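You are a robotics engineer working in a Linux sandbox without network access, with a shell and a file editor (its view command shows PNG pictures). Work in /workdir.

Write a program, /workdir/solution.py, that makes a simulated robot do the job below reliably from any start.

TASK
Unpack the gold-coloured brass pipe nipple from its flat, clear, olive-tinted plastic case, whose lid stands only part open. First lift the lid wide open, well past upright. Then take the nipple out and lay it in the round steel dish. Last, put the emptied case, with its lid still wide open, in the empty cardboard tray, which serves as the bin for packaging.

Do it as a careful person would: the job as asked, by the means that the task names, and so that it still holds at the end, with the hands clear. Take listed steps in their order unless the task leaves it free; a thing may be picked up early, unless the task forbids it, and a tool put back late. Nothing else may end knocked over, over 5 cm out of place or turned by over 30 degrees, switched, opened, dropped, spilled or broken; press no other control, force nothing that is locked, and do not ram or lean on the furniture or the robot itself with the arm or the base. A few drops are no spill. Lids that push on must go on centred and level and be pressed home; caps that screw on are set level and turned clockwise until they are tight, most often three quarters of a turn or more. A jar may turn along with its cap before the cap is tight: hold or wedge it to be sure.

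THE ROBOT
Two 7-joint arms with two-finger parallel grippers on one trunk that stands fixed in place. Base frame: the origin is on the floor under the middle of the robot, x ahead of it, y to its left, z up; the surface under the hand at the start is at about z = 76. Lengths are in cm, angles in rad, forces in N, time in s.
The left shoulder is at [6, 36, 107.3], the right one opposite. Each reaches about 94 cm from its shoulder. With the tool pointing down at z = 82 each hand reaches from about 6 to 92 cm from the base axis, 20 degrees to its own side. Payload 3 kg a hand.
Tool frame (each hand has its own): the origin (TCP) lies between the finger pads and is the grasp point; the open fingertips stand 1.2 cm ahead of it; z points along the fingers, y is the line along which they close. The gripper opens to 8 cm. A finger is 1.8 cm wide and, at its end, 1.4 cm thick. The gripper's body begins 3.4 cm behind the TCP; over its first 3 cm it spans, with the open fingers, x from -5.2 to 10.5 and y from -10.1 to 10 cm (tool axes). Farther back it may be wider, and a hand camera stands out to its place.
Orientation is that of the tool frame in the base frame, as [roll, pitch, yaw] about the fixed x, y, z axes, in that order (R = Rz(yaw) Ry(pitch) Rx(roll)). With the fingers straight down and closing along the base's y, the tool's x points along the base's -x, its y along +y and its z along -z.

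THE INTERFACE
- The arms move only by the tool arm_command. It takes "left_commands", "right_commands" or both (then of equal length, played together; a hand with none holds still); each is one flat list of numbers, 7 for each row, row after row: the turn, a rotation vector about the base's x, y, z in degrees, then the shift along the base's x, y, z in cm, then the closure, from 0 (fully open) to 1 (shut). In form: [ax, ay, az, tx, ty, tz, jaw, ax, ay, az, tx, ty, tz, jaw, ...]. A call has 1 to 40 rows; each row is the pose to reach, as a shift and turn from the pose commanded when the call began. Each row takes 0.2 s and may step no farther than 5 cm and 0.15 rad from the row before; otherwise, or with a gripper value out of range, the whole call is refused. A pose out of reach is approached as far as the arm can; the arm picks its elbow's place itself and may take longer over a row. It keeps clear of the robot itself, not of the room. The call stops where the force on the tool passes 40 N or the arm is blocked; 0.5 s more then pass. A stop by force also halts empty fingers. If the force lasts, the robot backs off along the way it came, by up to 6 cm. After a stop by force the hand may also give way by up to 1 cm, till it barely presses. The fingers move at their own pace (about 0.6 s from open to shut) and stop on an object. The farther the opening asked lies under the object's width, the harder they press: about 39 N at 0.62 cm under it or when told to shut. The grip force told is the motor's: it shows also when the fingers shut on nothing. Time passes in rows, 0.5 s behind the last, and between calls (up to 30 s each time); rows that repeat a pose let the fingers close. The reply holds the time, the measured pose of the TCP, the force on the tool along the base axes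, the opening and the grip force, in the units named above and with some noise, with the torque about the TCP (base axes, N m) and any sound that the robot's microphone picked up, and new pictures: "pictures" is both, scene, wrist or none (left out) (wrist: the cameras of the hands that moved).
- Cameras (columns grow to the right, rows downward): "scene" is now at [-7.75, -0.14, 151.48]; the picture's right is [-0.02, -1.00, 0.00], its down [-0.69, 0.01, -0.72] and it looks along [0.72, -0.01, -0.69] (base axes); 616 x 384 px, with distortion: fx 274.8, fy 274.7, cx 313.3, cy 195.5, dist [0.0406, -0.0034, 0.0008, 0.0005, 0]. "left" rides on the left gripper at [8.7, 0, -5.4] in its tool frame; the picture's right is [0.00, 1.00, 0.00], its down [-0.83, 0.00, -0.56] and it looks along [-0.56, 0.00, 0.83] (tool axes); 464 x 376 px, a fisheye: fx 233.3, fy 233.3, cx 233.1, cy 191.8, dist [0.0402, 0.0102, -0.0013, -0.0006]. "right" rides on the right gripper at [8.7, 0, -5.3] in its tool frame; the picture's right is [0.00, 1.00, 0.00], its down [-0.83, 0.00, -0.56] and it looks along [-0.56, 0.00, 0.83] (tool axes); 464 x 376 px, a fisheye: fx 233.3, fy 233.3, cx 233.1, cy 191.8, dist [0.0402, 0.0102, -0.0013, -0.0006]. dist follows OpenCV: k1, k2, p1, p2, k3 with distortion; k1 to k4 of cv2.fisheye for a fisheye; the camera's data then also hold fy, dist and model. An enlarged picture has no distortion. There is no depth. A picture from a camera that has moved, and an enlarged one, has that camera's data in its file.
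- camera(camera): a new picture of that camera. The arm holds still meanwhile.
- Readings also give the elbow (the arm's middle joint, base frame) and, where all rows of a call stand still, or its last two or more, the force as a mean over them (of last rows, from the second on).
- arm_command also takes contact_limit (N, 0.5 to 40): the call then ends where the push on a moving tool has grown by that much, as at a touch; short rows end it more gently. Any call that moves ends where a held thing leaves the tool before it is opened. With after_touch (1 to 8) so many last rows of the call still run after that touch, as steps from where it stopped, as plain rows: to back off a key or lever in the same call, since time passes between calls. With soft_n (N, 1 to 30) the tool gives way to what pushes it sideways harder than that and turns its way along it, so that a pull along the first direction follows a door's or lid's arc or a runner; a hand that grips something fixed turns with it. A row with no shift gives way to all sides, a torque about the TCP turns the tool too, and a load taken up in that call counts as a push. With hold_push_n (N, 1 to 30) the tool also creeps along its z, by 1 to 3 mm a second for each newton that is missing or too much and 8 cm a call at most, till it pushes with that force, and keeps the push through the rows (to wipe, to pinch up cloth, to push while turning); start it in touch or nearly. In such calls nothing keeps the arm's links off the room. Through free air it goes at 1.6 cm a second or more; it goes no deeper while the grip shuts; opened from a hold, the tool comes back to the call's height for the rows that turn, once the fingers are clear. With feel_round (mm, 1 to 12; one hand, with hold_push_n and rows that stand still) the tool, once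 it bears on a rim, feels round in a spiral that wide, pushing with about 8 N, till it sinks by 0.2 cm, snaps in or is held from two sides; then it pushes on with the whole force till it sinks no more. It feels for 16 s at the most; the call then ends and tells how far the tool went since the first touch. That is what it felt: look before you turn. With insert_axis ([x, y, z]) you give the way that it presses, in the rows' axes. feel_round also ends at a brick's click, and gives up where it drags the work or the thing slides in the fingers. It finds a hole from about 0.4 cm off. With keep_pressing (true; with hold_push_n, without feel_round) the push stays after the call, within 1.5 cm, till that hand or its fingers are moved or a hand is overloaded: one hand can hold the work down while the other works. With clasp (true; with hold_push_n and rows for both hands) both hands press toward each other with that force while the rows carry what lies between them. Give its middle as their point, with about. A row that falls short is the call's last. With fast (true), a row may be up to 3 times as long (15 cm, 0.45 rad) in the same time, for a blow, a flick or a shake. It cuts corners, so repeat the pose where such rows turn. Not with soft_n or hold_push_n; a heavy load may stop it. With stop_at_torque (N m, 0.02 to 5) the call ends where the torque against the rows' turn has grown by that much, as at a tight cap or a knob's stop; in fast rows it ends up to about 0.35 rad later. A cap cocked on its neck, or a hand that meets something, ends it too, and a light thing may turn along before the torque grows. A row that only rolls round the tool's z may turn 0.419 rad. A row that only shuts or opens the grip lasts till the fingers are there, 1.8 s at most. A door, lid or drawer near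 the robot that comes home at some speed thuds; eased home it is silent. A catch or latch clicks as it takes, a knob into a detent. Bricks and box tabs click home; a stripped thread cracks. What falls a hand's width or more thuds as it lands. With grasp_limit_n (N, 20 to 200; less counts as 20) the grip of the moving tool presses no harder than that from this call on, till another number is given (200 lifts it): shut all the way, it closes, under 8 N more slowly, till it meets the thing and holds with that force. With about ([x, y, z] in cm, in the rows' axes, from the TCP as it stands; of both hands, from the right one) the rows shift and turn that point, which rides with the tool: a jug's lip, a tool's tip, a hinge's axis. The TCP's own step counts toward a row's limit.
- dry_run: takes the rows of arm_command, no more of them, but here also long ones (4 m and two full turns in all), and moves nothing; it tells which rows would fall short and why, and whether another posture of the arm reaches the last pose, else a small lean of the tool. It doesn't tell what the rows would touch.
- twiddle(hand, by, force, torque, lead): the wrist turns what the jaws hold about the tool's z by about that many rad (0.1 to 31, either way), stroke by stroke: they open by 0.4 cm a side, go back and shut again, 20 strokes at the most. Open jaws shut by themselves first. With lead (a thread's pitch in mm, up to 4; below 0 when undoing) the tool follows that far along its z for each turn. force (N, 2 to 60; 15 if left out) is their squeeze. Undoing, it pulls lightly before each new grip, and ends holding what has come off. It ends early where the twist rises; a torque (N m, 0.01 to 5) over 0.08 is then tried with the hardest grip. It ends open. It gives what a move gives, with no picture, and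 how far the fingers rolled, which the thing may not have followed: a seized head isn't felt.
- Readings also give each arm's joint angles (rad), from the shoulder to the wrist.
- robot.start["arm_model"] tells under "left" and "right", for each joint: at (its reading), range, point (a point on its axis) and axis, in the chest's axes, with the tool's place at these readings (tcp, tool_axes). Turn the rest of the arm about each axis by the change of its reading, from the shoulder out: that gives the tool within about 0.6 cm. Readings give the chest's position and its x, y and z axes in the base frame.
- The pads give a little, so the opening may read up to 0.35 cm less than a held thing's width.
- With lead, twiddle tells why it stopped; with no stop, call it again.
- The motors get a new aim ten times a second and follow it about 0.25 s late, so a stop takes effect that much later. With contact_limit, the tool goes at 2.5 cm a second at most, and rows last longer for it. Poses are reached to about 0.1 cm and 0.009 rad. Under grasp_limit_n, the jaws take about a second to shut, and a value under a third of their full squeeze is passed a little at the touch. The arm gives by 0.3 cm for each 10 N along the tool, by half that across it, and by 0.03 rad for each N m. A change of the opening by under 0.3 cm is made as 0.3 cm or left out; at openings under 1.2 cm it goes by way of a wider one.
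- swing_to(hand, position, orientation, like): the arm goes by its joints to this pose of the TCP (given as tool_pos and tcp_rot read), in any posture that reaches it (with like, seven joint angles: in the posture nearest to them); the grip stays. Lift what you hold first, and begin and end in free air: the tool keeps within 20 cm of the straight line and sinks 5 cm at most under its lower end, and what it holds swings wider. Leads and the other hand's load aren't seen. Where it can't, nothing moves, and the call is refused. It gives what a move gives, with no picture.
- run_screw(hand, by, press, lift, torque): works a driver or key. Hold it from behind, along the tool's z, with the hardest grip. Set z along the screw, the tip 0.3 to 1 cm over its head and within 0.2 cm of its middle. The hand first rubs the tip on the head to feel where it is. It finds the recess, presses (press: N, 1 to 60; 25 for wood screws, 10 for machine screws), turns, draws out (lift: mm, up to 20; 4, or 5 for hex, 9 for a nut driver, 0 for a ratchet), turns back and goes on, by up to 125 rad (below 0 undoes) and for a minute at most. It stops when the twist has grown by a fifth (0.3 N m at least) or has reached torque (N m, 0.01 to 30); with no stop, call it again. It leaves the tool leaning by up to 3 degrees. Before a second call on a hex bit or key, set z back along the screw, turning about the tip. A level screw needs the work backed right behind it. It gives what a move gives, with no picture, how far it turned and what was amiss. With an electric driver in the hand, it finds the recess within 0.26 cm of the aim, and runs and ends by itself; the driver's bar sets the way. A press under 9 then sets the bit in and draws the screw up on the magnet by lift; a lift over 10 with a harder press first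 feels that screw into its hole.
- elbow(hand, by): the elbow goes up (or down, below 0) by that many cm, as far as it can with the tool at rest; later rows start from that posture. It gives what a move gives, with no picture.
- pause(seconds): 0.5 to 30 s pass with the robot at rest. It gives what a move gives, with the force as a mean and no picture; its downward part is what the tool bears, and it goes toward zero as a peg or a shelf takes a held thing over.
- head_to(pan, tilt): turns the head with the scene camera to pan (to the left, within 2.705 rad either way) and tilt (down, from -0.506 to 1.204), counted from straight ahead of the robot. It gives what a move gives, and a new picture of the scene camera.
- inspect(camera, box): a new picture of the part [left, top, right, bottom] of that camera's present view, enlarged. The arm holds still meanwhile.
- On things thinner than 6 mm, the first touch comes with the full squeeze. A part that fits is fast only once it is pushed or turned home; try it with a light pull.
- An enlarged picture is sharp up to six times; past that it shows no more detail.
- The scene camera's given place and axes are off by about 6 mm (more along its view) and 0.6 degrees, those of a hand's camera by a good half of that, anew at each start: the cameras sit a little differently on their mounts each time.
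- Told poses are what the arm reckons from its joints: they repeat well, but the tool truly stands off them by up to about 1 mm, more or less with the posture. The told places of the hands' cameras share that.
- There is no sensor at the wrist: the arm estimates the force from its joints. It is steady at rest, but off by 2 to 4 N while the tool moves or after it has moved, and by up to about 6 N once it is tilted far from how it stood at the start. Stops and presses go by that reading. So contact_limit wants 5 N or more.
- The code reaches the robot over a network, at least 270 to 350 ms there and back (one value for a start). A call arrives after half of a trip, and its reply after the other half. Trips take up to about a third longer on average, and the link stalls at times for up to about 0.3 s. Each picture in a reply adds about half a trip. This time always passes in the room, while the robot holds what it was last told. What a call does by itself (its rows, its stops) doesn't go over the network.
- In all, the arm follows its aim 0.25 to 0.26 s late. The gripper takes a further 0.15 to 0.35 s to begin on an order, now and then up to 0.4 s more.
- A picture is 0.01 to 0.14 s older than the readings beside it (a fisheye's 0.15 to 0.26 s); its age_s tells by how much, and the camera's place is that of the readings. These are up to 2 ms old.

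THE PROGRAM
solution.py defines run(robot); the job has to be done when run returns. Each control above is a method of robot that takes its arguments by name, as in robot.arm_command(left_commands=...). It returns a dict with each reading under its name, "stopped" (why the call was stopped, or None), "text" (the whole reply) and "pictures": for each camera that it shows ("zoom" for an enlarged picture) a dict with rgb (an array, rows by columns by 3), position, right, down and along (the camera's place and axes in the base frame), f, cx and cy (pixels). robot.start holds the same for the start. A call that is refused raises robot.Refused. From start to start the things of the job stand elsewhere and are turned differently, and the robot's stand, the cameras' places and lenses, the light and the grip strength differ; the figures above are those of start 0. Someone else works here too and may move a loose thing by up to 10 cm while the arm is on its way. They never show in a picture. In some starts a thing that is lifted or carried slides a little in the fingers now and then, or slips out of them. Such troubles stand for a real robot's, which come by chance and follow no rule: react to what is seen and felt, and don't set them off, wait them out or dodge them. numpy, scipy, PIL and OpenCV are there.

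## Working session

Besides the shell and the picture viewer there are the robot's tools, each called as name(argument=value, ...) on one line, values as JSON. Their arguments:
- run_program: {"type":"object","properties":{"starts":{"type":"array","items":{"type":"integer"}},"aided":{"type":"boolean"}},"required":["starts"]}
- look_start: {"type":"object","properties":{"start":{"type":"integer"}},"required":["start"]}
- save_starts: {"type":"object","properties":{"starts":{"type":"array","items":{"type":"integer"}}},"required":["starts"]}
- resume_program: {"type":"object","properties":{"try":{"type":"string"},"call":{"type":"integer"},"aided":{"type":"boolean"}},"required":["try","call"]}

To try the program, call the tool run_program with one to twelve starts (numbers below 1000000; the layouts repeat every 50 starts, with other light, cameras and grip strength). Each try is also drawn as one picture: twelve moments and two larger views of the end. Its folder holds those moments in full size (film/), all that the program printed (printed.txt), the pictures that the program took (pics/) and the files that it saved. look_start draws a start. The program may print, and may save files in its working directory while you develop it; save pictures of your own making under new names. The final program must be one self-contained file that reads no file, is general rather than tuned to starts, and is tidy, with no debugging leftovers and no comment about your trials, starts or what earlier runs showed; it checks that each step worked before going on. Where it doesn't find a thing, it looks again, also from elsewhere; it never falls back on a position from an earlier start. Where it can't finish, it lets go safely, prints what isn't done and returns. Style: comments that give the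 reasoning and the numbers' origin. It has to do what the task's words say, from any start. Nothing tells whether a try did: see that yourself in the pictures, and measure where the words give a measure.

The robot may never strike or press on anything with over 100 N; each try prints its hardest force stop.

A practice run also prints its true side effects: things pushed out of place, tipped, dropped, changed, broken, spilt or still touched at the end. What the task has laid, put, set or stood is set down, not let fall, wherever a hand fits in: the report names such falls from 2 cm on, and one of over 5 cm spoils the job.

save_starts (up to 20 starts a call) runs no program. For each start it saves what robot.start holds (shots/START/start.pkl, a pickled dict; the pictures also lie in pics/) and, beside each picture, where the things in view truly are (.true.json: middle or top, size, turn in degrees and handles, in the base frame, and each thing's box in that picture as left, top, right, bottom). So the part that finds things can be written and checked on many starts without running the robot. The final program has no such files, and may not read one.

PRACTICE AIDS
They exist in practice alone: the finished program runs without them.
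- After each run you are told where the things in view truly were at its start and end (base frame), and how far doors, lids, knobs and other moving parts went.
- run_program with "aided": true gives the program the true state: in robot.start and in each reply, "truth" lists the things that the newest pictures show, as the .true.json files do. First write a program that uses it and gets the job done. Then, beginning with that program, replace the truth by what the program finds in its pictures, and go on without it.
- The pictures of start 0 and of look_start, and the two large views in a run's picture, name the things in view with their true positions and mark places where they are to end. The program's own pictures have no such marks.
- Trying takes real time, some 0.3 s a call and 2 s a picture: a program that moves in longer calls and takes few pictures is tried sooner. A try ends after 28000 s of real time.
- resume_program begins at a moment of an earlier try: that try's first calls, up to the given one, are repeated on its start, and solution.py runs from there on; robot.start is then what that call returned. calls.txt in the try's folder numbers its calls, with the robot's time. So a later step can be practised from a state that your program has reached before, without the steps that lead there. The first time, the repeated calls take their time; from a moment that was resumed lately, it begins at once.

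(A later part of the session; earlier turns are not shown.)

run_program(starts=[100,101,102,103,104,105,106,107,108,109], aided=true)

```text
start 100: the program ran to its end; ended at 194 s after 93 calls; force stops 0; side effects: none; picture: runs/016_start100/film.png
truly, at the start (base frame, cm): clear pliers case lid middle [53.3, 0.0, 81.6], turned to 71.0 degrees (shut 0.0, open 170.0); pipe nipple middle [51.7, -0.1, 77.4], turned -90.0 degrees; dish top [48.9, 29.4, 77.4], turned 139.0 degrees; clear pliers case middle [49.8, -0.4, 76.7], turned -180.0 degrees; sold tray top [50.0, -33.0, 76.5], turned 0.0 degrees; coin middle [63.0, -19.0, 76.1], turned -90.0 degrees; lot ticket middle [68.0, -28.0, 76.0], turned -90.0 degrees; steel bench block middle [67.0, 30.0, 77.1], turned -90.0 degrees; sold tray middle [50.0, -33.0, 78.9], turned 0.0 degrees; loose impact socket middle [66.0, 44.0, 78.8], turned -90.0 degrees; steel parts dish middle [48.9, 29.4, 78.1], turned 139.0 degrees; machinist riser block middle [78.0, 30.0, 77.1], turned -90.0 degrees; chrome socket middle [75.0, 44.0, 78.0], turned -90.0 degrees; wire brush middle [75.0, 17.0, 78.0], turned 0.0 degrees; spray bottle trigger middle [94.3, 42.0, 98.5], turned to -0.0 degrees (shut 0.0, open 20.0); rubber stamp middle [86.0, -23.0, 79.9], turned -90.0 degrees
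truly, at the end (base frame, cm): clear pliers case lid middle [53.6, -32.9, 77.9], turned to 170.0 degrees (shut 0.0, open 170.0); pipe nipple middle [49.0, 28.7, 78.6], turned -89.0 degrees; dish top [48.9, 29.4, 77.4], turned 140.0 degrees; clear pliers case middle [45.3, -33.2, 77.1], turned 180.0 degrees; sold tray top [50.0, -33.0, 76.5], turned 0.0 degrees; sold tray middle [50.0, -33.0, 78.8], turned 0.0 degrees; steel parts dish middle [48.9, 29.4, 78.1], turned 140.0 degrees; loose impact socket middle [66.0, 44.0, 78.8], turned -90.0 degrees; steel flat bar middle [45.0, -57.0, 76.4], turned -90.0 degrees; steel bench block middle [67.0, 30.0, 77.1], turned -90.0 degrees; oily rag middle [67.0, -53.3, 76.1], its own corners [[55.1, -41.3, 76.1], [55.0, -65.1, 76.1], [78.4, -65.6, 76.1], [79.0, -41.6, 76.1]], 100% lying open; lot ticket middle [68.0, -28.0, 76.0], turned -90.0 degrees; chrome socket middle [75.0, 44.0, 78.0], turned -90.0 degrees; oil sprayer trigger middle [62.3, -78.0, 98.5], turned to -0.0 degrees (shut 0.0, open 20.0); machinist riser block middle [78.0, 30.0, 77.1], turned -90.0 degrees; pliers handle middle [75.6, 55.3, 77.0], turned to 0.8 degrees (shut 0.0, open 32.0)
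truly, parts that move: clear pliers case lid turns from 0 (shut) to 170 (open) degrees: 71 at the start, 71 to 170 on the way, 170 at the end; spray bottle trigger turns from 0 (shut) to 20 (open) degrees: -0 at the start, -0 to -0 on the way, -0 at the end; pliers handle turns from 0 (shut) to 32 (open) degrees: 0.8 at the start, 0.8 to 1.2 on the way, 0.8 at the end; oil sprayer trigger turns from 0 (shut) to 20 (open) degrees: -0 at the start, -0 to -0 on the way, -0 at the end; vice jaw slides from 0 (shut) to 80 (open) mm: 0 at the start, 0 to 0 on the way, 0 at the end
TEST drop case 0.2 ir/runs/016_start100
While trying to put the open case in the tray: the case slipped from the fingers.
While trying to put the open case in the tray: the fingers did not get inside the case.
Done: the nipple lies in the dish and the open case in the tray.

start 101: the program ran to its end; ended at 171 s after 79 calls; force stops 0; side effects: none; picture: runs/016_start101/film.png
truly, at the start (base frame, cm): clear pliers case lid middle [48.3, 0.0, 81.6], turned to 71.0 degrees (shut 0.0, open 170.0); pipe nipple middle [46.7, -0.1, 77.4], turned -90.0 degrees; dish top [41.3, 20.4, 77.4], turned -36.0 degrees; clear pliers case middle [44.8, -0.4, 76.7], turned -180.0 degrees; sold tray top [45.0, -33.0, 76.5], turned 0.0 degrees; lot ticket middle [63.0, -28.0, 76.0], turned -90.0 degrees; sold tray middle [45.0, -33.0, 78.9], turned 0.0 degrees; steel parts dish middle [41.3, 20.4, 78.1], turned -36.0 degrees; steel bench block middle [62.0, 30.0, 77.1], turned -90.0 degrees; oily rag middle [61.9, -53.3, 76.1], its own corners [[50.1, -41.3, 76.1], [50.0, -65.1, 76.1], [73.3, -65.6, 76.1], [74.0, -41.6, 76.1]], 100% lying open; rubber stamp middle [81.0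, -23.0, 79.9], turned -90.0 degrees; ink pad middle [82.0, -36.0, 76.8], turned -90.0 degrees; wire brush middle [70.0, 17.0, 78.0], turned 0.0 degrees; loose impact socket middle [61.0, 44.0, 78.8], turned -90.0 degrees; machinist riser block middle [73.0, 30.0, 77.1], turned -90.0 degrees; steel flat bar middle [40.0, -57.0, 76.4], turned -90.0 degrees
truly, at the end (base frame, cm): clear pliers case lid middle [49.2, -32.2, 77.9], turned to 170.0 degrees (shut 0.0, open 170.0); pipe nipple middle [41.1, 19.8, 78.6], turned -89.0 degrees; dish top [41.3, 20.4, 77.4], turned -36.0 degrees; clear pliers case middle [40.9, -32.6, 77.2], turned -180.0 degrees; sold tray top [45.0, -33.0, 76.5], turned 0.0 degrees; loose impact socket middle [61.0, 44.0, 78.8], turned -90.0 degrees; sold tray middle [45.0, -33.0, 78.8], turned 0.0 degrees; steel bench block middle [62.0, 30.0, 77.1], turned -90.0 degrees; chrome socket middle [70.0, 44.0, 78.0], turned -90.0 degrees; lot ticket middle [63.0, -28.0, 76.0], turned -90.0 degrees; oily rag middle [61.9, -53.3, 76.1], its own corners [[50.1, -41.3, 76.1], [50.0, -65.1, 76.1], [73.3, -65.6, 76.1], [74.0, -41.6, 76.1]], 100% lying open; steel flat bar middle [40.0, -57.0, 76.4], turned -90.0 degrees; steel parts dish middle [41.3, 20.4, 78.1], turned -36.0 degrees; machinist riser block middle [73.0, 30.0, 77.1], turned -90.0 degrees; pliers handle middle [70.6, 55.3, 77.0], turned to 0.8 degrees (shut 0.0, open 32.0); greasy socket middle [78.0, 44.0, 78.5], turned -90.0 degrees
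truly, parts that move: clear pliers case lid turns from 0 (shut) to 170 (open) degrees: 71 at the start, 71 to 170 on the way, 170 at the end; pliers handle turns from 0 (shut) to 32 (open) degrees: 0.8 at the start, 0.8 to 1.2 on the way, 0.8 at the end; oil sprayer trigger turns from 0 (shut) to 20 (open) degrees: -0 at the start, -0 to -0 on the way, -0 at the end
TEST drop case 0.3 ir/runs/016_start101
While trying to put the open case in the tray: the case slipped from the fingers.
Done: the nipple lies in the dish and the open case in the tray.

start 102: the program ran to its end; ended at 177 s after 79 calls; force stops 0; side effects: none; picture: runs/016_start102/film.png
truly, at the start (base frame, cm): clear pliers case lid middle [53.3, 5.0, 81.6], turned to 71.0 degrees (shut 0.0, open 170.0); pipe nipple middle [51.7, 4.9, 77.4], turned -90.0 degrees; dish top [47.5, 41.6, 77.4], turned -92.0 degrees; clear pliers case middle [49.8, 4.6, 76.7], turned -180.0 degrees; sold tray top [50.0, -28.0, 76.5], turned 0.0 degrees; lot ticket middle [68.0, -23.0, 76.0], turned -90.0 degrees; sold tray middle [50.0, -28.0, 78.9], turned 0.0 degrees; rubber stamp middle [86.0, -18.0, 79.9], turned -90.0 degrees; steel parts dish middle [47.5, 41.6, 78.1], turned -92.0 degrees; steel bench block middle [67.0, 35.0, 77.1], turned -90.0 degrees; ink pad middle [87.0, -31.0, 76.8], turned -90.0 degrees; microfibre cloth middle [76.2, 1.8, 76.3], its own corners [[64.8, 13.6, 76.3], [64.3, -8.9, 76.3], [86.9, -9.5, 76.3], [87.4, 12.9, 76.4]], 100% lying open; oily rag middle [66.9, -48.3, 76.1], its own corners [[55.1, -36.3, 76.1], [55.0, -60.1, 76.1], [78.3, -60.6, 76.1], [79.0, -36.6, 76.1]], 100% lying open; wire brush middle [75.0, 22.0, 78.0], turned 0.0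 degrees; loose impact socket middle [66.0, 49.0, 78.8], turned -90.0 degrees; machinist riser block middle [78.0, 35.0, 77.1], turned -90.0 degrees
truly, at the end (base frame, cm): clear pliers case lid middle [54.2, -27.2, 77.9], turned to 170.0 degrees (shut 0.0, open 170.0); pipe nipple middle [47.5, 41.0, 78.6], turned -89.0 degrees; dish top [47.5, 41.6, 77.4], turned -92.0 degrees; clear pliers case middle [45.9, -27.5, 77.2], turned 179.0 degrees; sold tray top [50.0, -28.0, 76.5], turned 0.0 degrees; steel parts dish middle [47.5, 41.6, 78.1], turned -92.0 degrees; sold tray middle [50.0, -28.0, 78.8], turned 0.0 degrees; steel flat bar middle [45.0, -52.0, 76.4], turned -90.0 degrees; loose impact socket middle [66.0, 49.0, 78.8], turned -90.0 degrees; steel bench block middle [67.0, 35.0, 77.1], turned -90.0 degrees; oily rag middle [66.9, -48.3, 76.1], its own corners [[55.1, -36.3, 76.1], [55.0, -60.1, 76.1], [78.3, -60.6, 76.1], [79.0, -36.6, 76.1]], 100% lying open; oil sprayer trigger middle [62.3, -73.0, 98.5], turned to -0.0 degrees (shut 0.0, open 20.0); chrome socket middle [75.0, 49.0, 78.0], turned -90.0 degrees; lot ticket middle [68.0, -23.0, 76.0], turned -90.0 degrees; machinist riser block middle [78.0, 35.0, 77.1], turned -90.0 degrees; vice jaw middle [37.5, -71.0, 83.0], slid to 0.0 (shut 0.0, open 8.0)
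truly, parts that move: clear pliers case lid turns from 0 (shut) to 170 (open) degrees: 71 at the start, 71 to 170 on the way, 170 at the end; vice jaw slides from 0 (shut) to 80 (open) mm: 0 at the start, 0 to 0 on the way, 0 at the end; oil sprayer trigger turns from 0 (shut) to 20 (open) degrees: -0 at the start, -0 to -0 on the way, -0 at the end; pliers handle turns from 0 (shut) to 32 (open) degrees: 1.2 at the start, 0.8 to 1.2 on the way, 0.8 at the end
TEST drop case 0.4 ir/runs/016_start102
While trying to put the open case in the tray: the case slipped from the fingers.
Done: the nipple lies in the dish and the open case in the tray.

start 103: the program ran to its end; ended at 188 s after 81 calls; force stops 0; side effects: none; picture: runs/016_start103/film.png
truly, at the start (base frame, cm): clear pliers case lid middle [48.3, 5.0, 81.6], turned to 71.0 degrees (shut 0.0, open 170.0); pipe nipple middle [46.7, 4.9, 77.4], turned -90.0 degrees; dish top [43.0, 50.5, 77.4], turned -103.0 degrees; clear pliers case middle [44.8, 4.6, 76.7], turned -180.0 degrees; sold tray top [45.0, -28.0, 76.5], turned 0.0 degrees; steel bench block middle [62.0, 35.0, 77.1], turned -90.0 degrees; coin middle [58.0, -14.0, 76.1], turned -90.0 degrees; lot ticket middle [63.0, -23.0, 76.0], turned -90.0 degrees; rubber stamp middle [81.0, -18.0, 79.9], turned -90.0 degrees; loose impact socket middle [61.0, 49.0, 78.8], turned -90.0 degrees; wire brush middle [70.0, 22.0, 78.0], turned 0.0 degrees; machinist riser block middle [73.0, 35.0, 77.1], turned -90.0 degrees; microfibre cloth middle [71.2, 1.8, 76.3], its own corners [[59.8, 13.6, 76.3], [59.3, -8.8, 76.3], [81.9, -9.5, 76.3], [82.4, 12.9, 76.4]], 100% lying open; sold tray middle [45.0, -28.0, 78.9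], turned 0.0 degrees; chrome socket middle [70.0, 49.0, 78.0], turned -90.0 degrees; steel parts dish middle [43.0, 50.5, 78.1], turned -103.0 degrees
truly, at the end (base frame, cm): clear pliers case lid middle [49.3, -27.1, 77.9], turned to 169.9 degrees (shut 0.0, open 170.0); pipe nipple middle [43.0, 50.3, 78.6], turned -88.0 degrees; dish top [43.0, 50.5, 77.4], turned -102.0 degrees; clear pliers case middle [41.0, -27.6, 77.2], turned -179.0 degrees; sold tray top [45.0, -28.0, 76.5], turned 0.0 degrees; loose impact socket middle [61.0, 49.0, 78.8], turned -90.0 degrees; steel parts dish middle [43.0, 50.5, 78.1], turned -102.0 degrees; sold tray middle [45.0, -28.0, 78.8], turned 0.0 degrees; steel bench block middle [62.0, 35.0, 77.1], turned -90.0 degrees; oily rag middle [62.0, -48.3, 76.1], its own corners [[50.1, -36.3, 76.1], [50.0, -60.1, 76.1], [73.4, -60.6, 76.1], [74.0, -36.6, 76.1]], 100% lying open; steel flat bar middle [40.0, -52.0, 76.4], turned -90.0 degrees; oil sprayer trigger middle [57.3, -73.0, 98.5], turned to -0.0 degrees (shut 0.0, open 20.0); chrome socket middle [70.0, 49.0, 78.0], turned -90.0 degrees; lot ticket middle [63.0, -23.0, 76.0], turned -90.0 degrees; machinist riser block middle [73.0, 35.0, 77.1], turned -90.0 degrees; greasy socket middle [78.0, 49.0, 78.5], turned -90.0 degrees
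truly, parts that move: clear pliers case lid turns from 0 (shut) to 170 (open) degrees: 71 at the start, 71 to 170 on the way, 169.9 at the end; oil sprayer trigger turns from 0 (shut) to 20 (open) degrees: -0 at the start, -0 to -0 on the way, -0 at the end; vice jaw slides from 0 (shut) to 80 (open) mm: 0 at the start, 0 to 0 on the way, 0 at the end; pliers handle turns from 0 (shut) to 32 (open) degrees: 1.2 at the start, 0.8 to 1.2 on the way, 0.8 at the end
TEST drop case 0.46 ir/runs/016_start103
While trying to put the open case in the tray: the case slipped from the fingers.
Done: the nipple lies in the dish and the open case in the tray.

start 104: the program ran to its end; ended at 206 s after 94 calls; force stops 0; side effects: none; picture: runs/016_start104/film.png
truly, at the start (base frame, cm): clear pliers case lid middle [58.3, -5.0, 81.6], turned to 71.0 degrees (shut 0.0, open 170.0); pipe nipple middle [56.7, -5.1, 77.4], turned -90.0 degrees; dish top [56.2, 29.7, 77.4], turned 87.0 degrees; clear pliers case middle [54.8, -5.4, 76.7], turned -180.0 degrees; sold tray top [55.0, -38.0, 76.5], turned 0.0 degrees; steel bench block middle [72.0, 25.0, 77.1], turned -90.0 degrees; sold tray middle [55.0, -38.0, 78.9], turned 0.0 degrees; wire brush middle [80.0, 12.0, 78.0], turned 0.0 degrees; coin middle [68.0, -24.0, 76.1], turned -90.0 degrees; steel parts dish middle [56.2, 29.7, 78.1], turned 87.0 degrees; machinist riser block middle [83.0, 25.0, 77.1], turned -90.0 degrees; loose impact socket middle [71.0, 39.0, 78.8], turned -90.0 degrees; lot ticket middle [73.0, -33.0, 76.0], turned -90.0 degrees; chrome socket middle [80.0, 39.0, 78.0], turned -90.0 degrees; microfibre cloth middle [81.2, -8.2, 76.3], its own corners [[69.8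, 3.6, 76.3], [69.3, -18.9, 76.3], [91.9, -19.5, 76.3], [92.4, 2.9, 76.4]], 100% lying open; greasy socket middle [88.0, 39.0, 78.5], turned -90.0 degrees
truly, at the end (base frame, cm): clear pliers case lid middle [61.2, -21.5, 83.1], turned to 169.7 degrees (shut 0.0, open 170.0); pipe nipple middle [56.5, 29.1, 78.6], turned -88.0 degrees; dish top [56.2, 29.7, 77.4], turned 87.0 degrees; clear pliers case middle [53.0, -22.0, 82.3], turned -180.0 degrees; sold tray top [55.0, -38.0, 76.5], turned 0.0 degrees; sold tray middle [55.0, -38.0, 78.8], turned 0.0 degrees; steel parts dish middle [56.2, 29.7, 78.1], turned 87.0 degrees; loose impact socket middle [71.0, 39.0, 78.8], turned -90.0 degrees; steel flat bar middle [50.0, -62.0, 76.4], turned -90.0 degrees; lot ticket middle [73.0, -33.0, 76.0], turned -90.0 degrees; steel bench block middle [72.0, 25.0, 77.1], turned -90.0 degrees; chrome socket middle [80.0, 39.0, 78.0], turned -90.0 degrees; oily rag middle [71.9, -58.3, 76.1], its own corners [[60.1, -46.3, 76.1], [60.0, -70.1, 76.1], [83.3, -70.6, 76.1], [84.0, -46.6, 76.1]], 100% lying open; flat screwdriver middle [79.5, 59.0, 77.6], turned 0.0 degrees; pliers handle middle [80.6, 50.3, 77.0], turned to 0.8 degrees (shut 0.0, open 32.0); combination pliers middle [79.4, 52.6, 76.9], turned 0.0 degrees
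truly, parts that move: clear pliers case lid turns from 0 (shut) to 170 (open) degrees: 71 at the start, 71 to 170 on the way, 169.7 at the end; pliers handle turns from 0 (shut) to 32 (open) degrees: 0.8 at the start, 0.8 to 1.2 on the way, 0.8 at the end; vice jaw slides from 0 (shut) to 80 (open) mm: 0 at the start, 0 to 0 on the way, 0 at the end; oil sprayer trigger turns from 0 (shut) to 20 (open) degrees: -0 at the start, -0 to -0 on the way, -0 at the end
TEST drop case 0.5 ir/runs/016_start104
While trying to put the open case in the tray: the case slipped from the fingers.
While trying to put the open case in the tray: the tray was not seen twice in the same place.
While trying to open the lid again: the left hand could not reach its goal.
While trying to open the lid again: the left hand could not reach its goal.
While trying to open the lid again: the left hand could not reach its goal.
While trying to open the lid again: the left hand could not reach its goal.
While trying to open the lid again: the left hand could not reach its goal.
While trying to open the lid again: the left hand could not reach its goal.
Stopped: 5 attempts failed.
Not done: put the open case in the tray.

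start 105: the program ran to its end; ended at 175 s after 81 calls; force stops 0; side effects: none; picture: runs/016_start105/film.png
truly, at the start (base frame, cm): clear pliers case lid middle [53.3, 0.0, 81.6], turned to 71.0 degrees (shut 0.0, open 170.0); pipe nipple middle [51.7, -0.1, 77.4], turned -90.0 degrees; dish top [45.1, 27.4, 77.4], turned -13.0 degrees; clear pliers case middle [49.8, -0.4, 76.7], turned -180.0 degrees; sold tray top [50.0, -33.0, 76.5], turned 0.0 degrees; sold tray middle [50.0, -33.0, 78.9], turned 0.0 degrees; steel parts dish middle [45.1, 27.4, 78.1], turned -13.0 degrees; lot ticket middle [68.0, -28.0, 76.0], turned -90.0 degrees; steel bench block middle [67.0, 30.0, 77.1], turned -90.0 degrees; loose impact socket middle [66.0, 44.0, 78.8], turned -90.0 degrees; wire brush middle [75.0, 17.0, 78.0], turned 0.0 degrees; microfibre cloth middle [76.2, -3.2, 76.3], its own corners [[64.8, 8.6, 76.3], [64.3, -13.9, 76.3], [86.9, -14.5, 76.3], [87.4, 7.9, 76.4]], 100% lying open; machinist riser block middle [78.0, 30.0, 77.1], turned -90.0 degrees; chrome socket middle [75.0, 44.0, 78.0], turned -90.0 degrees; rubber stamp middle [86.0, -23.0, 79.9], turned -90.0 degrees
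truly, at the end (base frame, cm): clear pliers case lid middle [53.9, -33.8, 77.9], turned to 170.0 degrees (shut 0.0, open 170.0); pipe nipple middle [45.2, 27.1, 78.6], turned -89.0 degrees; dish top [45.1, 27.4, 77.4], turned -13.0 degrees; clear pliers case middle [45.7, -34.1, 77.2], turned 180.0 degrees; sold tray top [50.0, -33.0, 76.5], turned 0.0 degrees; sold tray middle [50.0, -33.0, 78.9], turned 0.0 degrees; loose impact socket middle [66.0, 44.0, 78.8], turned -90.0 degrees; steel parts dish middle [45.1, 27.4, 78.1], turned -13.0 degrees; steel flat bar middle [45.0, -57.0, 76.4], turned -90.0 degrees; steel bench block middle [67.0, 30.0, 77.1], turned -90.0 degrees; oily rag middle [66.9, -53.3, 76.1], its own corners [[55.1, -41.3, 76.1], [55.0, -65.1, 76.1], [78.3, -65.6, 76.1], [79.0, -41.6, 76.1]], 100% lying open; lot ticket middle [68.0, -28.0, 76.0], turned -90.0 degrees; chrome socket middle [75.0, 44.0, 78.0], turned -90.0 degrees; oil sprayer trigger middle [62.3, -78.0, 98.5], turned to -0.0 degrees (shut 0.0, open 20.0); machinist riser block middle [78.0, 30.0, 77.1], turned -90.0 degrees; pliers handle middle [75.6, 55.3, 77.0], turned to 0.8 degrees (shut 0.0, open 32.0)
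truly, parts that move: clear pliers case lid turns from 0 (shut) to 170 (open) degrees: 71 at the start, 71 to 170 on the way, 170 at the end; pliers handle turns from 0 (shut) to 32 (open) degrees: 0.8 at the start, 0.8 to 1.2 on the way, 0.8 at the end; oil sprayer trigger turns from 0 (shut) to 20 (open) degrees: -0 at the start, -0 to -0 on the way, -0 at the end; vice jaw slides from 0 (shut) to 80 (open) mm: 0 at the start, 0 to 0 on the way, 0 at the end
TEST drop case 0.54 ir/runs/016_start105
While trying to put the open case in the tray: the case slipped from the fingers.
Done: the nipple lies in the dish and the open case in the tray.

start 106: the program ran to its end; ended at 178 s after 79 calls; force stops 0; side effects: none; picture: runs/016_start106/film.png
truly, at the start (base frame, cm): clear pliers case lid middle [53.3, -5.0, 81.6], turned to 71.0 degrees (shut 0.0, open 170.0); pipe nipple middle [51.7, -5.1, 77.4], turned -90.0 degrees; dish top [50.6, 44.8, 77.4], turned -20.0 degrees; clear pliers case middle [49.8, -5.4, 76.7], turned -180.0 degrees; sold tray top [50.0, -38.0, 76.5], turned 0.0 degrees; steel bench block middle [67.0, 25.0, 77.1], turned -90.0 degrees; loose impact socket middle [66.0, 39.0, 78.8], turned -90.0 degrees; sold tray middle [50.0, -38.0, 78.9], turned 0.0 degrees; lot ticket middle [68.0, -33.0, 76.0], turned -90.0 degrees; machinist riser block middle [78.0, 25.0, 77.1], turned -90.0 degrees; chrome socket middle [75.0, 39.0, 78.0], turned -90.0 degrees; coin middle [63.0, -24.0, 76.1], turned -90.0 degrees; wire brush middle [75.0, 12.0, 78.0], turned 0.0 degrees; steel parts dish middle [50.6, 44.8, 78.1], turned -20.0 degrees; greasy socket middle [83.0, 39.0, 78.5], turned -90.0 degrees; spray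 bottle trigger middle [94.3, 37.0, 98.5], turned to -0.0 degrees (shut 0.0, open 20.0)
truly, at the end (base frame, cm): clear pliers case lid middle [54.2, -38.8, 77.9], turned to 170.0 degrees (shut 0.0, open 170.0); pipe nipple middle [50.7, 44.2, 78.6], turned -88.0 degrees; dish top [50.6, 44.8, 77.4], turned -20.0 degrees; clear pliers case middle [45.9, -39.1, 77.2], turned 180.0 degrees; sold tray top [50.0, -38.0, 76.5], turned 0.0 degrees; sold tray middle [50.0, -38.0, 78.8], turned 0.0 degrees; steel parts dish middle [50.6, 44.8, 78.1], turned -20.0 degrees; loose impact socket middle [66.0, 39.0, 78.8], turned -90.0 degrees; lot ticket middle [68.0, -33.0, 76.0], turned -90.0 degrees; steel bench block middle [67.0, 25.0, 77.1], turned -90.0 degrees; steel flat bar middle [45.0, -62.0, 76.4], turned -90.0 degrees; chrome socket middle [75.0, 39.0, 78.0], turned -90.0 degrees; oily rag middle [66.9, -58.3, 76.1], its own corners [[55.1, -46.3, 76.1], [55.0, -70.1, 76.1], [78.3, -70.6, 76.1], [79.0, -46.6, 76.1]], 100% lying open; flat screwdriver middle [74.5, 59.0, 77.6], turned 0.0 degrees; pliers handle middle [75.6, 50.3, 77.0], turned to 0.8 degrees (shut 0.0, open 32.0); combination pliers middle [74.4, 52.6, 76.9], turned 0.0 degrees
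truly, parts that move: clear pliers case lid turns from 0 (shut) to 170 (open) degrees: 71 at the start, 71 to 170 on the way, 170 at the end; spray bottle trigger turns from 0 (shut) to 20 (open) degrees: -0 at the start, -0 to -0 on the way, -0 at the end; pliers handle turns from 0 (shut) to 32 (open) degrees: 0.8 at the start, 0.8 to 1.2 on the way, 0.8 at the end
TEST drop case 0.6 ir/runs/016_start106
While trying to put the open case in the tray: the case slipped from the fingers.
Done: the nipple lies in the dish and the open case in the tray.

start 107: the program ran to its end; ended at 181 s after 81 calls; force stops 0; side effects: none; picture: runs/016_start107/film.png
truly, at the start (base frame, cm): clear pliers case lid middle [58.3, 0.0, 81.6], turned to 71.0 degrees (shut 0.0, open 170.0); pipe nipple middle [56.7, -0.1, 77.4], turned -90.0 degrees; dish top [55.8, 47.1, 77.4], turned -103.0 degrees; clear pliers case middle [54.8, -0.4, 76.7], turned -180.0 degrees; sold tray top [55.0, -33.0, 76.5], turned 0.0 degrees; sold tray middle [55.0, -33.0, 78.9], turned 0.0 degrees; steel bench block middle [72.0, 30.0, 77.1], turned -90.0 degrees; coin middle [68.0, -19.0, 76.1], turned -90.0 degrees; steel parts dish middle [55.8, 47.1, 78.1], turned -103.0 degrees; loose impact socket middle [71.0, 44.0, 78.8], turned -90.0 degrees; lot ticket middle [73.0, -28.0, 76.0], turned -90.0 degrees; machinist riser block middle [83.0, 30.0, 77.1], turned -90.0 degrees; chrome socket middle [80.0, 44.0, 78.0], turned -90.0 degrees; wire brush middle [80.0, 17.0, 78.0], turned 0.0 degrees; steel flat bar middle [50.0, -57.0, 76.4], turned -90.0 degrees; oily rag middle [71.9, -53.3, 76.1], its own corners [[60.1, -41.3, 76.1], [60.0, -65.1, 76.1], [83.3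, -65.6, 76.1], [84.0, -41.6, 76.1]], 100% lying open
truly, at the end (base frame, cm): clear pliers case lid middle [59.1, -33.8, 77.9], turned to 170.0 degrees (shut 0.0, open 170.0); pipe nipple middle [55.9, 46.9, 78.6], turned -89.0 degrees; dish top [55.8, 47.1, 77.4], turned -103.0 degrees; clear pliers case middle [50.8, -34.1, 77.2], turned 179.0 degrees; sold tray top [55.0, -33.0, 76.5], turned 0.0 degrees; sold tray middle [55.0, -33.0, 78.8], turned 0.0 degrees; steel parts dish middle [55.8, 47.1, 78.1], turned -103.0 degrees; steel flat bar middle [50.0, -57.0, 76.4], turned -90.0 degrees; loose impact socket middle [71.0, 44.0, 78.8], turned -90.0 degrees; steel bench block middle [72.0, 30.0, 77.1], turned -90.0 degrees; oily rag middle [71.9, -53.3, 76.1], its own corners [[60.1, -41.3, 76.1], [60.0, -65.1, 76.1], [83.3, -65.6, 76.1], [84.0, -41.6, 76.1]], 100% lying open; lot ticket middle [73.0, -28.0, 76.0], turned -90.0 degrees; chrome socket middle [80.0, 44.0, 78.0], turned -90.0 degrees; oil sprayer trigger middle [67.3, -78.0, 98.5], turned to -0.0 degrees (shut 0.0, open 20.0); vice jaw middle [42.5, -76.0, 83.0], slid to 0.0 (shut 0.0, open 8.0); flat screwdriver middle [79.5, 64.0, 77.6], turned 0.0 degrees
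truly, parts that move: clear pliers case lid turns from 0 (shut) to 170 (open) degrees: 71 at the start, 71 to 170 on the way, 170 at the end; oil sprayer trigger turns from 0 (shut) to 20 (open) degrees: -0 at the start, -0 to -0 on the way, -0 at the end; vice jaw slides from 0 (shut) to 80 (open) mm: 0 at the start, 0 to 0 on the way, 0 at the end; pliers handle turns from 0 (shut) to 32 (open) degrees: 1.2 at the start, 0.8 to 1.2 on the way, 0.8 at the end
TEST drop case 0.7 ir/runs/016_start107
While trying to put the open case in the tray: the case slipped from the fingers.
Done: the nipple lies in the dish and the open case in the tray.

start 108: the program ran to its end; ended at 128 s after 61 calls; force stops 0; side effects: g clear pliers case was dropped, not set down; picture: runs/016_start108/film.png
truly, at the start (base frame, cm): clear pliers case lid middle [48.3, -5.0, 81.6], turned to 71.0 degrees (shut 0.0, open 170.0); pipe nipple middle [46.7, -5.1, 77.4], turned -90.0 degrees; dish top [42.4, 26.5, 77.4], turned -103.0 degrees; clear pliers case middle [44.8, -5.4, 76.7], turned -180.0 degrees; sold tray top [45.0, -38.0, 76.5], turned 0.0 degrees; steel bench block middle [62.0, 25.0, 77.1], turned -90.0 degrees; sold tray middle [45.0, -38.0, 78.9], turned 0.0 degrees; wire brush middle [70.0, 12.0, 78.0], turned 0.0 degrees; machinist riser block middle [73.0, 25.0, 77.1], turned -90.0 degrees; lot ticket middle [63.0, -33.0, 76.0], turned -90.0 degrees; loose impact socket middle [61.0, 39.0, 78.8], turned -90.0 degrees; coin middle [58.0, -24.0, 76.1], turned -90.0 degrees; steel parts dish middle [42.4, 26.5, 78.1], turned -103.0 degrees; chrome socket middle [70.0, 39.0, 78.0], turned -90.0 degrees; spray bottle trigger middle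 [89.3, 37.0, 98.5], turned to -0.0 degrees (shut 0.0, open 20.0); greasy socket middle [78.0, 39.0, 78.5], turned -90.0 degrees
truly, at the end (base frame, cm): clear pliers case lid middle [49.9, -31.4, 77.9], turned to 170.0 degrees (shut 0.0, open 170.0); pipe nipple middle [42.4, 26.0, 78.6], turned -90.0 degrees; dish top [42.4, 26.5, 77.4], turned -103.0 degrees; clear pliers case middle [41.6, -31.9, 77.2], turned -180.0 degrees; sold tray top [45.0, -38.0, 76.5], turned 0.0 degrees; sold tray middle [45.0, -38.0, 78.8], turned 0.0 degrees; loose impact socket middle [61.0, 39.0, 78.8], turned -90.0 degrees; steel parts dish middle [42.4, 26.5, 78.1], turned -103.0 degrees; lot ticket middle [63.0, -33.0, 76.0], turned -90.0 degrees; chrome socket middle [70.0, 39.0, 78.0], turned -90.0 degrees; steel bench block middle [62.0, 25.0, 77.1], turned -90.0 degrees; oily rag middle [62.0, -58.3, 76.1], its own corners [[50.1, -46.3, 76.1], [50.0, -70.1, 76.1], [73.4, -70.6, 76.1], [74.0, -46.6, 76.1]], 100% lying open; pliers handle middle [70.6, 50.3, 77.0], turned to 0.8 degrees (shut 0.0, open 32.0); flat screwdriver middle [69.5, 59.0, 77.6], turned 0.0 degrees; combination pliers middle [69.4, 52.6, 76.9], turned 0.0 degrees; steel flat bar middle [40.0, -62.0, 76.4], turned -90.0 degrees
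truly, parts that move: clear pliers case lid turns from 0 (shut) to 170 (open) degrees: 71 at the start, 71 to 170 on the way, 170 at the end; spray bottle trigger turns from 0 (shut) to 20 (open) degrees: -0 at the start, -0 to -0 on the way, -0 at the end; pliers handle turns from 0 (shut) to 32 (open) degrees: 0.8 at the start, 0.8 to 1.2 on the way, 0.8 at the end; oil sprayer trigger turns from 0 (shut) to 20 (open) degrees: -0 at the start, -0 to -0 on the way, -0 at the end
TEST drop case 0.8 ir/runs/016_start108
While trying to put the open case in the tray: the case slipped from the fingers.
Done: the nipple lies in the dish and the open case in the tray.

start 109: the program ran to its end; ended at 132 s after 61 calls; force stops 0; side effects: none; picture: runs/016_start109/film.png
truly, at the start (base frame, cm): clear pliers case lid middle [53.3, 5.0, 81.6], turned to 71.0 degrees (shut 0.0, open 170.0); pipe nipple middle [51.7, 4.9, 77.4], turned -90.0 degrees; dish top [49.9, 40.3, 77.4], turned 12.0 degrees; clear pliers case middle [49.8, 4.6, 76.7], turned -180.0 degrees; sold tray top [50.0, -28.0, 76.5], turned 0.0 degrees; steel parts dish middle [49.9, 40.3, 78.1], turned 12.0 degrees; steel bench block middle [67.0, 35.0, 77.1], turned -90.0 degrees; lot ticket middle [68.0, -23.0, 76.0], turned -90.0 degrees; loose impact socket middle [66.0, 49.0, 78.8], turned -90.0 degrees; sold tray middle [50.0, -28.0, 78.9], turned 0.0 degrees; rubber stamp middle [86.0, -18.0, 79.9], turned -90.0 degrees; wire brush middle [75.0, 22.0, 78.0], turned 0.0 degrees; machinist riser block middle [78.0, 35.0, 77.1], turned -90.0 degrees; ink pad middle [87.0, -31.0, 76.8], turned -90.0 degrees; microfibre cloth middle [76.2, 1.8, 76.3], its own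 corners [[64.8, 13.6, 76.3], [64.3, -8.8, 76.3], [86.9, -9.5, 76.3], [87.4, 12.9, 76.4]], 100% lying open; chrome socket middle [75.0, 49.0, 78.0], turned -90.0 degrees
truly, at the end (base frame, cm): clear pliers case lid middle [54.5, -26.4, 77.9], turned to 170.0 degrees (shut 0.0, open 170.0); pipe nipple middle [50.1, 39.8, 78.6], turned -88.0 degrees; dish top [49.9, 40.3, 77.4], turned 12.0 degrees; clear pliers case middle [46.2, -26.8, 77.2], turned -180.0 degrees; sold tray top [50.0, -28.0, 76.5], turned 0.0 degrees; steel parts dish middle [49.9, 40.3, 78.1], turned 12.0 degrees; sold tray middle [50.0, -28.0, 78.8], turned 0.0 degrees; steel flat bar middle [45.0, -52.0, 76.4], turned -90.0 degrees; loose impact socket middle [66.0, 49.0, 78.8], turned -90.0 degrees; steel bench block middle [67.0, 35.0, 77.1], turned -90.0 degrees; oily rag middle [67.0, -48.3, 76.1], its own corners [[55.1, -36.3, 76.1], [55.0, -60.1, 76.1], [78.4, -60.6, 76.1], [79.0, -36.6, 76.1]], 100% lying open; oil sprayer trigger middle [62.3, -73.0, 98.5], turned to -0.0 degrees (shut 0.0, open 20.0); chrome socket middle [75.0, 49.0, 78.0], turned -90.0 degrees; lot ticket middle [68.0, -23.0, 76.0], turned -90.0 degrees; machinist riser block middle [78.0, 35.0, 77.1], turned -90.0 degrees; vice jaw middle [37.6, -71.0, 83.0], slid to 0.0 (shut 0.0, open 8.0)
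truly, parts that move: clear pliers case lid turns from 0 (shut) to 170 (open) degrees: 71 at the start, 71 to 170 on the way, 170 at the end; vice jaw slides from 0 (shut) to 80 (open) mm: 0 at the start, 0 to 0 on the way, 0 at the end; oil sprayer trigger turns from 0 (shut) to 20 (open) degrees: -0 at the start, -0 to -0 on the way, -0 at the end; pliers handle turns from 0 (shut) to 32 (open) degrees: 1.2 at the start, 0.8 to 1.2 on the way, 0.8 at the end
TEST drop case 0.95 ir/runs/016_start109
While trying to put the open case in the tray: the case slipped from the fingers.
Done: the nipple lies in the dish and the open case in the tray.
```

```bash
cd /workdir && grep -n "SEE" runs/016_start104/trace.txt | tail -42 | cut -c1-170; echo; tail -25 runs/016_start100/trace.txt | cut -c1-190
```

```text
3:6.5 SEE case zoom eye [ -8.   0. 150.] spread 27 score 0.59 pose [63.3 56.  13.3 66. ] err [ 4.44 61.01 13.34 -5.01  0.  ] 1.1s
4:6.5 SEE case zoom eye [ -8.   0. 150.] spread 27 score 0.90 pose [58.  -5.6  1.8 68.3] err [-0.86 -0.62  1.82 -2.73  0.  ] 0.6s
5:6.5 SEE case zoom eye [ -8.   0. 150.] spread 27 score 0.75 pose [ 57.8  -6.   -4.2 233.1] err [ -1.09  -0.95  -4.17 162.1    0.  ] 0.6s
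6:6.5 SEE dish zoom eye [ -8.   0. 150.] spread 27 score 0.43 pose [54.4 28.4  0. ] err [-1.8 -1.3  0. ] 0.2s
7:6.5 SEE dish zoom eye [ -8.   0. 150.] spread 27 score 0.26 pose [51.6 26.   0. ] err [-4.6 -3.7  0. ] 0.2s
8:6.5 SEE dish zoom eye [ -8.   0. 150.] spread 27 score 0.17 pose [ 74.8 -51.6   0. ] err [ 18.6 -81.3   0. ] 0.3s
9:6.5 SEE tray zoom eye [ -8.   0. 150.] spread 27 score 0.70 pose [80.1 57.2 92.5] err [ 25.08  95.16 -87.53] 0.2s
10:6.5 SEE tray zoom eye [ -8.   0. 150.] spread 27 score 0.98 pose [ 53.9 -38.4 180.6] err [-1.14 -0.42  0.56] 0.2s
11:6.5 SEE tray zoom eye [ -8.   0. 150.] spread 27 score 0.98 pose [ 53.9 -38.4 180.6] err [-1.14 -0.42  0.57] 0.2s
14:16.0 SEE case fisheye eye [ 45.  -6. 103.] spread 15 score 0.84 pose [59.2 -5.2  0.4 68. ] err [ 0.34 -0.18  0.42 -3.    0.  ] 0.4s
16:19.2 SEE case fisheye eye [44. -5. 96.] spread 15 score 0.90 pose [59.  -5.1  0.8 72.5] err [ 0.14 -0.14  0.82  1.49  0.  ] 0.7s
22:37.4 SEE case fisheye eye [ 46.  -5. 103.] spread 15 score 0.91 pose [ 58.8  -5.1   0.2 181.5] err [-0.07 -0.07  0.18 12.54  0.  ] 0.7s
25:41.1 SEE nipple fisheye eye [ 46.  -5. 103.] spread 15 score 0.97 pose [56.7 -5.1 88.7] err [-0.04 -0.02 -1.28] 0.2s
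27:46.6 SEE nipple fisheye eye [57.  3. 89.] spread 15 score 0.95 pose [56.7 -4.9 89.6] err [ 0.03  0.22 -0.41] 0.2s
28:46.6 SEE case fisheye eye [57.  3. 89.] spread 15 score 0.87 pose [ 59.2  -5.  361.1 187.1] err [ 0.28 -0.01  1.08 18.14  0.  ] 0.6s
37:67.2 SEE dish fisheye eye [54. 37. 89.] spread 15 score 0.72 pose [56.4 29.4  0. ] err [ 0.2 -0.3  0. ] 0.1s
43:79.6 SEE nipple fisheye eye [ 56.  38. 103.] spread 15 score 0.89 pose [56.5 28.9 92.1] err [ 0.02 -0.2   0.06] 0.3s
44:79.6 SEE dish fisheye eye [ 56.  38. 103.] spread 15 score 0.71 pose [56.2 29.4  0. ] err [ 0.  -0.3  0. ] 0.1s
48:89.0 SEE case fisheye eye [ 46.  -5. 103.] spread 15 score 0.90 pose [ 58.9  -5.3   0.9 182. ] err [-0.13 -0.26  0.86 12.78  0.  ] 0.7s
50:93.5 SEE tray fisheye eye [ 45. -38. 103.] spread 15 score 0.91 pose [ 55.  -38.5   0.4] err [-0.02 -0.51  0.4 ] 0.1s
51:93.5 SEE tray zoom eye [ -8.   0. 150.] spread 5 score 0.99 pose [ 53.9 -38.4 180.6] err [-1.13 -0.39  0.6 ] 0.1s
53:99.0 SEE case fisheye eye [ 55. -14.  96.] spread 15 score 0.90 pose [ 59.2  -5.3   1.1 177. ] err [ 0.24 -0.28  1.15  7.78  0.  ] 0.4s
62:124.3 SEE case fisheye eye [ 53. -31. 104.] spread 15 score 0.70 pose [ 58.5 -20.7   5.8 180.4  18.1] err [ 1.41  0.77  5.78 10.67 18.11] 0.6s
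64:129.3 SEE tray fisheye eye [ 46. -38. 103.] spread 15 score 0.82 pose [ 50.3 -41.6  90. ] err [-4.67 -3.64 89.98] 0.1s
66:133.8 SEE tray fisheye eye [ 50. -50. 104.] spread 15 score 0.86 pose [ 55.1 -45.1 180.8] err [ 0.12 -7.14  0.84] 0.1s
68:138.4 SEE tray fisheye eye [ 46. -45. 103.] spread 15 score 0.85 pose [ 50.3 -41.8  90. ] err [ -4.68  -3.77 -89.95] 0.1s
70:142.9 SEE tray fisheye eye [ 50. -50. 104.] spread 15 score 0.85 pose [ 55.1 -45.  180.6] err [ 0.09 -7.05  0.6 ] 0.1s
72:147.4 SEE tray fisheye eye [ 46. -45. 104.] spread 15 score 0.85 pose [ 50.3 -41.8  90.4] err [ -4.66  -3.82 -89.6 ] 0.1s
75:151.7 SEE case fisheye eye [ 46. -21. 103.] spread 15 score 0.71 pose [ 59.  -22.2  -6.7 148.5 -12.2] err [  1.92  -0.65  -6.69 -21.21 -12.19] 0.8s
79:161.3 SEE case fisheye eye [ 46. -22. 103.] spread 15 score 0.70 pose [ 58.8 -21.9  -7.7 151.6 -14.3] err [  1.67  -0.44  -7.75 -18.13 -14.27] 0.8s
81:166.5 SEE case fisheye eye [ 55. -13. 103.] spread 25 score 0.67 pose [ 57.9 -22.5 357.2 157.1 -18. ] err [  0.77  -1.01  -2.83 -12.6  -17.99] 1.1s
84:174.4 SEE case zoom eye [ -7.  -0. 150.] spread 27 score 0.55 pose [ 64.6  48.9  -3.5 185.3 -10.7] err [  7.49  70.45  -3.5   15.58 -10.75] 1.1s
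85:174.4 SEE case zoom eye [ -7.  -0. 150.] spread 27 score 0.79 pose [ 62.1 -24.    2.1 159.2] err [  4.97  -2.49   2.08 -10.53   0.  ] 1.1s
86:174.4 SEE case zoom eye [ -7.  -0. 150.] spread 27 score 0.79 pose [ 62.  -24.    1.7 158.6] err [  4.95  -2.48   1.75 -11.1    0.  ] 1.0s

138.9 SEE case fisheye eye [ 49. -15. 103.] spread 15 score 0.89 pose [ 58.3  -6.   -1.4 181.7] err [ 0.09 -0.17  0.56 11.69  0.  ] 1.1s
142.0 right rows 4 lim None -> [54.23, -5.87, 97.91] yaw 92 op 7.97 F [0.0, 0.4, 0.4]  
142.0 SEE case fisheye eye [ 54. -14. 102.] spread 15 score 0.90 pose [ 58.4  -6.  358.6 179.5] err [ 0.23 -0.18  0.58  9.47  0.  ] 0.8s
147.2 right rows 16 lim None -> [49.49, -33.38, 98.08] yaw 0 op 7.97 F [0.7, -1.1, -0.5]  
147.2 SEE tray fisheye eye [ 41. -33. 103.] spread 15 score 0.88 pose [ 49.5 -33.1 180.3] err [-0.48 -0.1   0.32] 0.2s
147.2 SEE tray zoom eye [ -9.  -0. 150.] spread 5 score 0.98 pose [ 49.5 -33.4 180.4] err [-0.48 -0.39  0.41] 0.1s
152.4 right rows 17 lim None -> [54.35, -5.79, 89.95] yaw 89 op 1.5 F [2.1, -0.6, -0.1]  
152.4 SEE case fisheye eye [ 54. -14.  95.] spread 15 score 0.91 pose [ 58.4  -6.   -1.5 188.2] err [ 0.2  -0.23  0.54 18.22  0.  ] 0.8s
155.2 right rows 4 lim None -> [54.29, -5.93, 82.07] yaw 89 op 1.5 F [0.3, -1.2, 0.2]  
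160.2 right rows 21 lim 7.0 -> [54.31, -5.97, 77.43] yaw 89 op 1.5 F [1.2, -0.4, 1.3] stopped in row 21 (right hand): the force on the tool changed by as much as was asked; the 
161.2 right rows 1 lim None -> [54.31, -5.93, 77.73] yaw 89 op 1.5 F [1.1, -1.0, 1.4]  
167.0 right rows 1 lim None -> [54.26, -5.94, 77.72] yaw 89 op 5.18 F [0.3, -1.2, -0.1]  
168.6 right rows 4 lim None -> [54.3, -6.05, 84.96] yaw 89 op 5.18 F [1.0, 0.9, 0.2]  
172.0 right rows 12 lim None -> [45.34, -33.07, 85.08] yaw 90 op 5.18 F [2.1, -1.5, -0.4]  
172.0 SEE tray zoom eye [ -9.   0. 150.] spread 15 score 0.97 pose [ 49.5 -33.1   0.2] err [-0.54 -0.14  0.22] 0.1s
173.9 right rows 3 lim None -> [45.34, -33.14, 85.05] yaw 90 op 5.18 F [0.8, -2.0, -0.2]  
180.8 right rows 32 lim 7.0 -> [45.41, -33.17, 78.16] yaw 90 op 5.18 F [-0.1, -1.0, 2.3] stopped in row 30 (right hand): the force on the tool changed by as much as was asked; the 
182.3 right rows 1 lim None -> [45.31, -33.18, 78.14] yaw 90 op 3.2 F [1.4, 0.0, 0.1]  
183.9 right rows 4 lim None -> [45.28, -33.18, 84.9] yaw 90 op 3.2 F [1.1, -0.4, -0.3]  
185.9 right rows 6 lim None -> [45.45, -33.17, 98.14] yaw 90 op 7.97 F [1.7, -1.1, 0.4]  
185.9 SEE case fisheye eye [ 45. -41. 103.] spread 15 score 0.87 pose [ 49.5 -32.9   0.5 177.1   4.7] err [ 0.11 -0.07  0.45  7.05  4.74] 0.8s
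190.9 right rows 15 lim None -> [49.5, -33.1, 97.95] yaw 0 op 7.97 F [2.0, -1.0, 1.2]  
190.9 SEE tray fisheye eye [ 41. -33. 103.] spread 15 score 0.78 pose [ 49.6 -33.3 180.6] err [-0.37 -0.32  0.57] 0.1s
192.4 right rows 1 lim None -> [49.48, -33.1, 97.95] yaw 0 op 7.97 F [0.4, -1.9, 0.8]  
194.2 right rows 5 lim None -> [49.99, -39.99, 104.99] yaw 0 op 7.97 F [0.0, 0.3, 0.0]  
```

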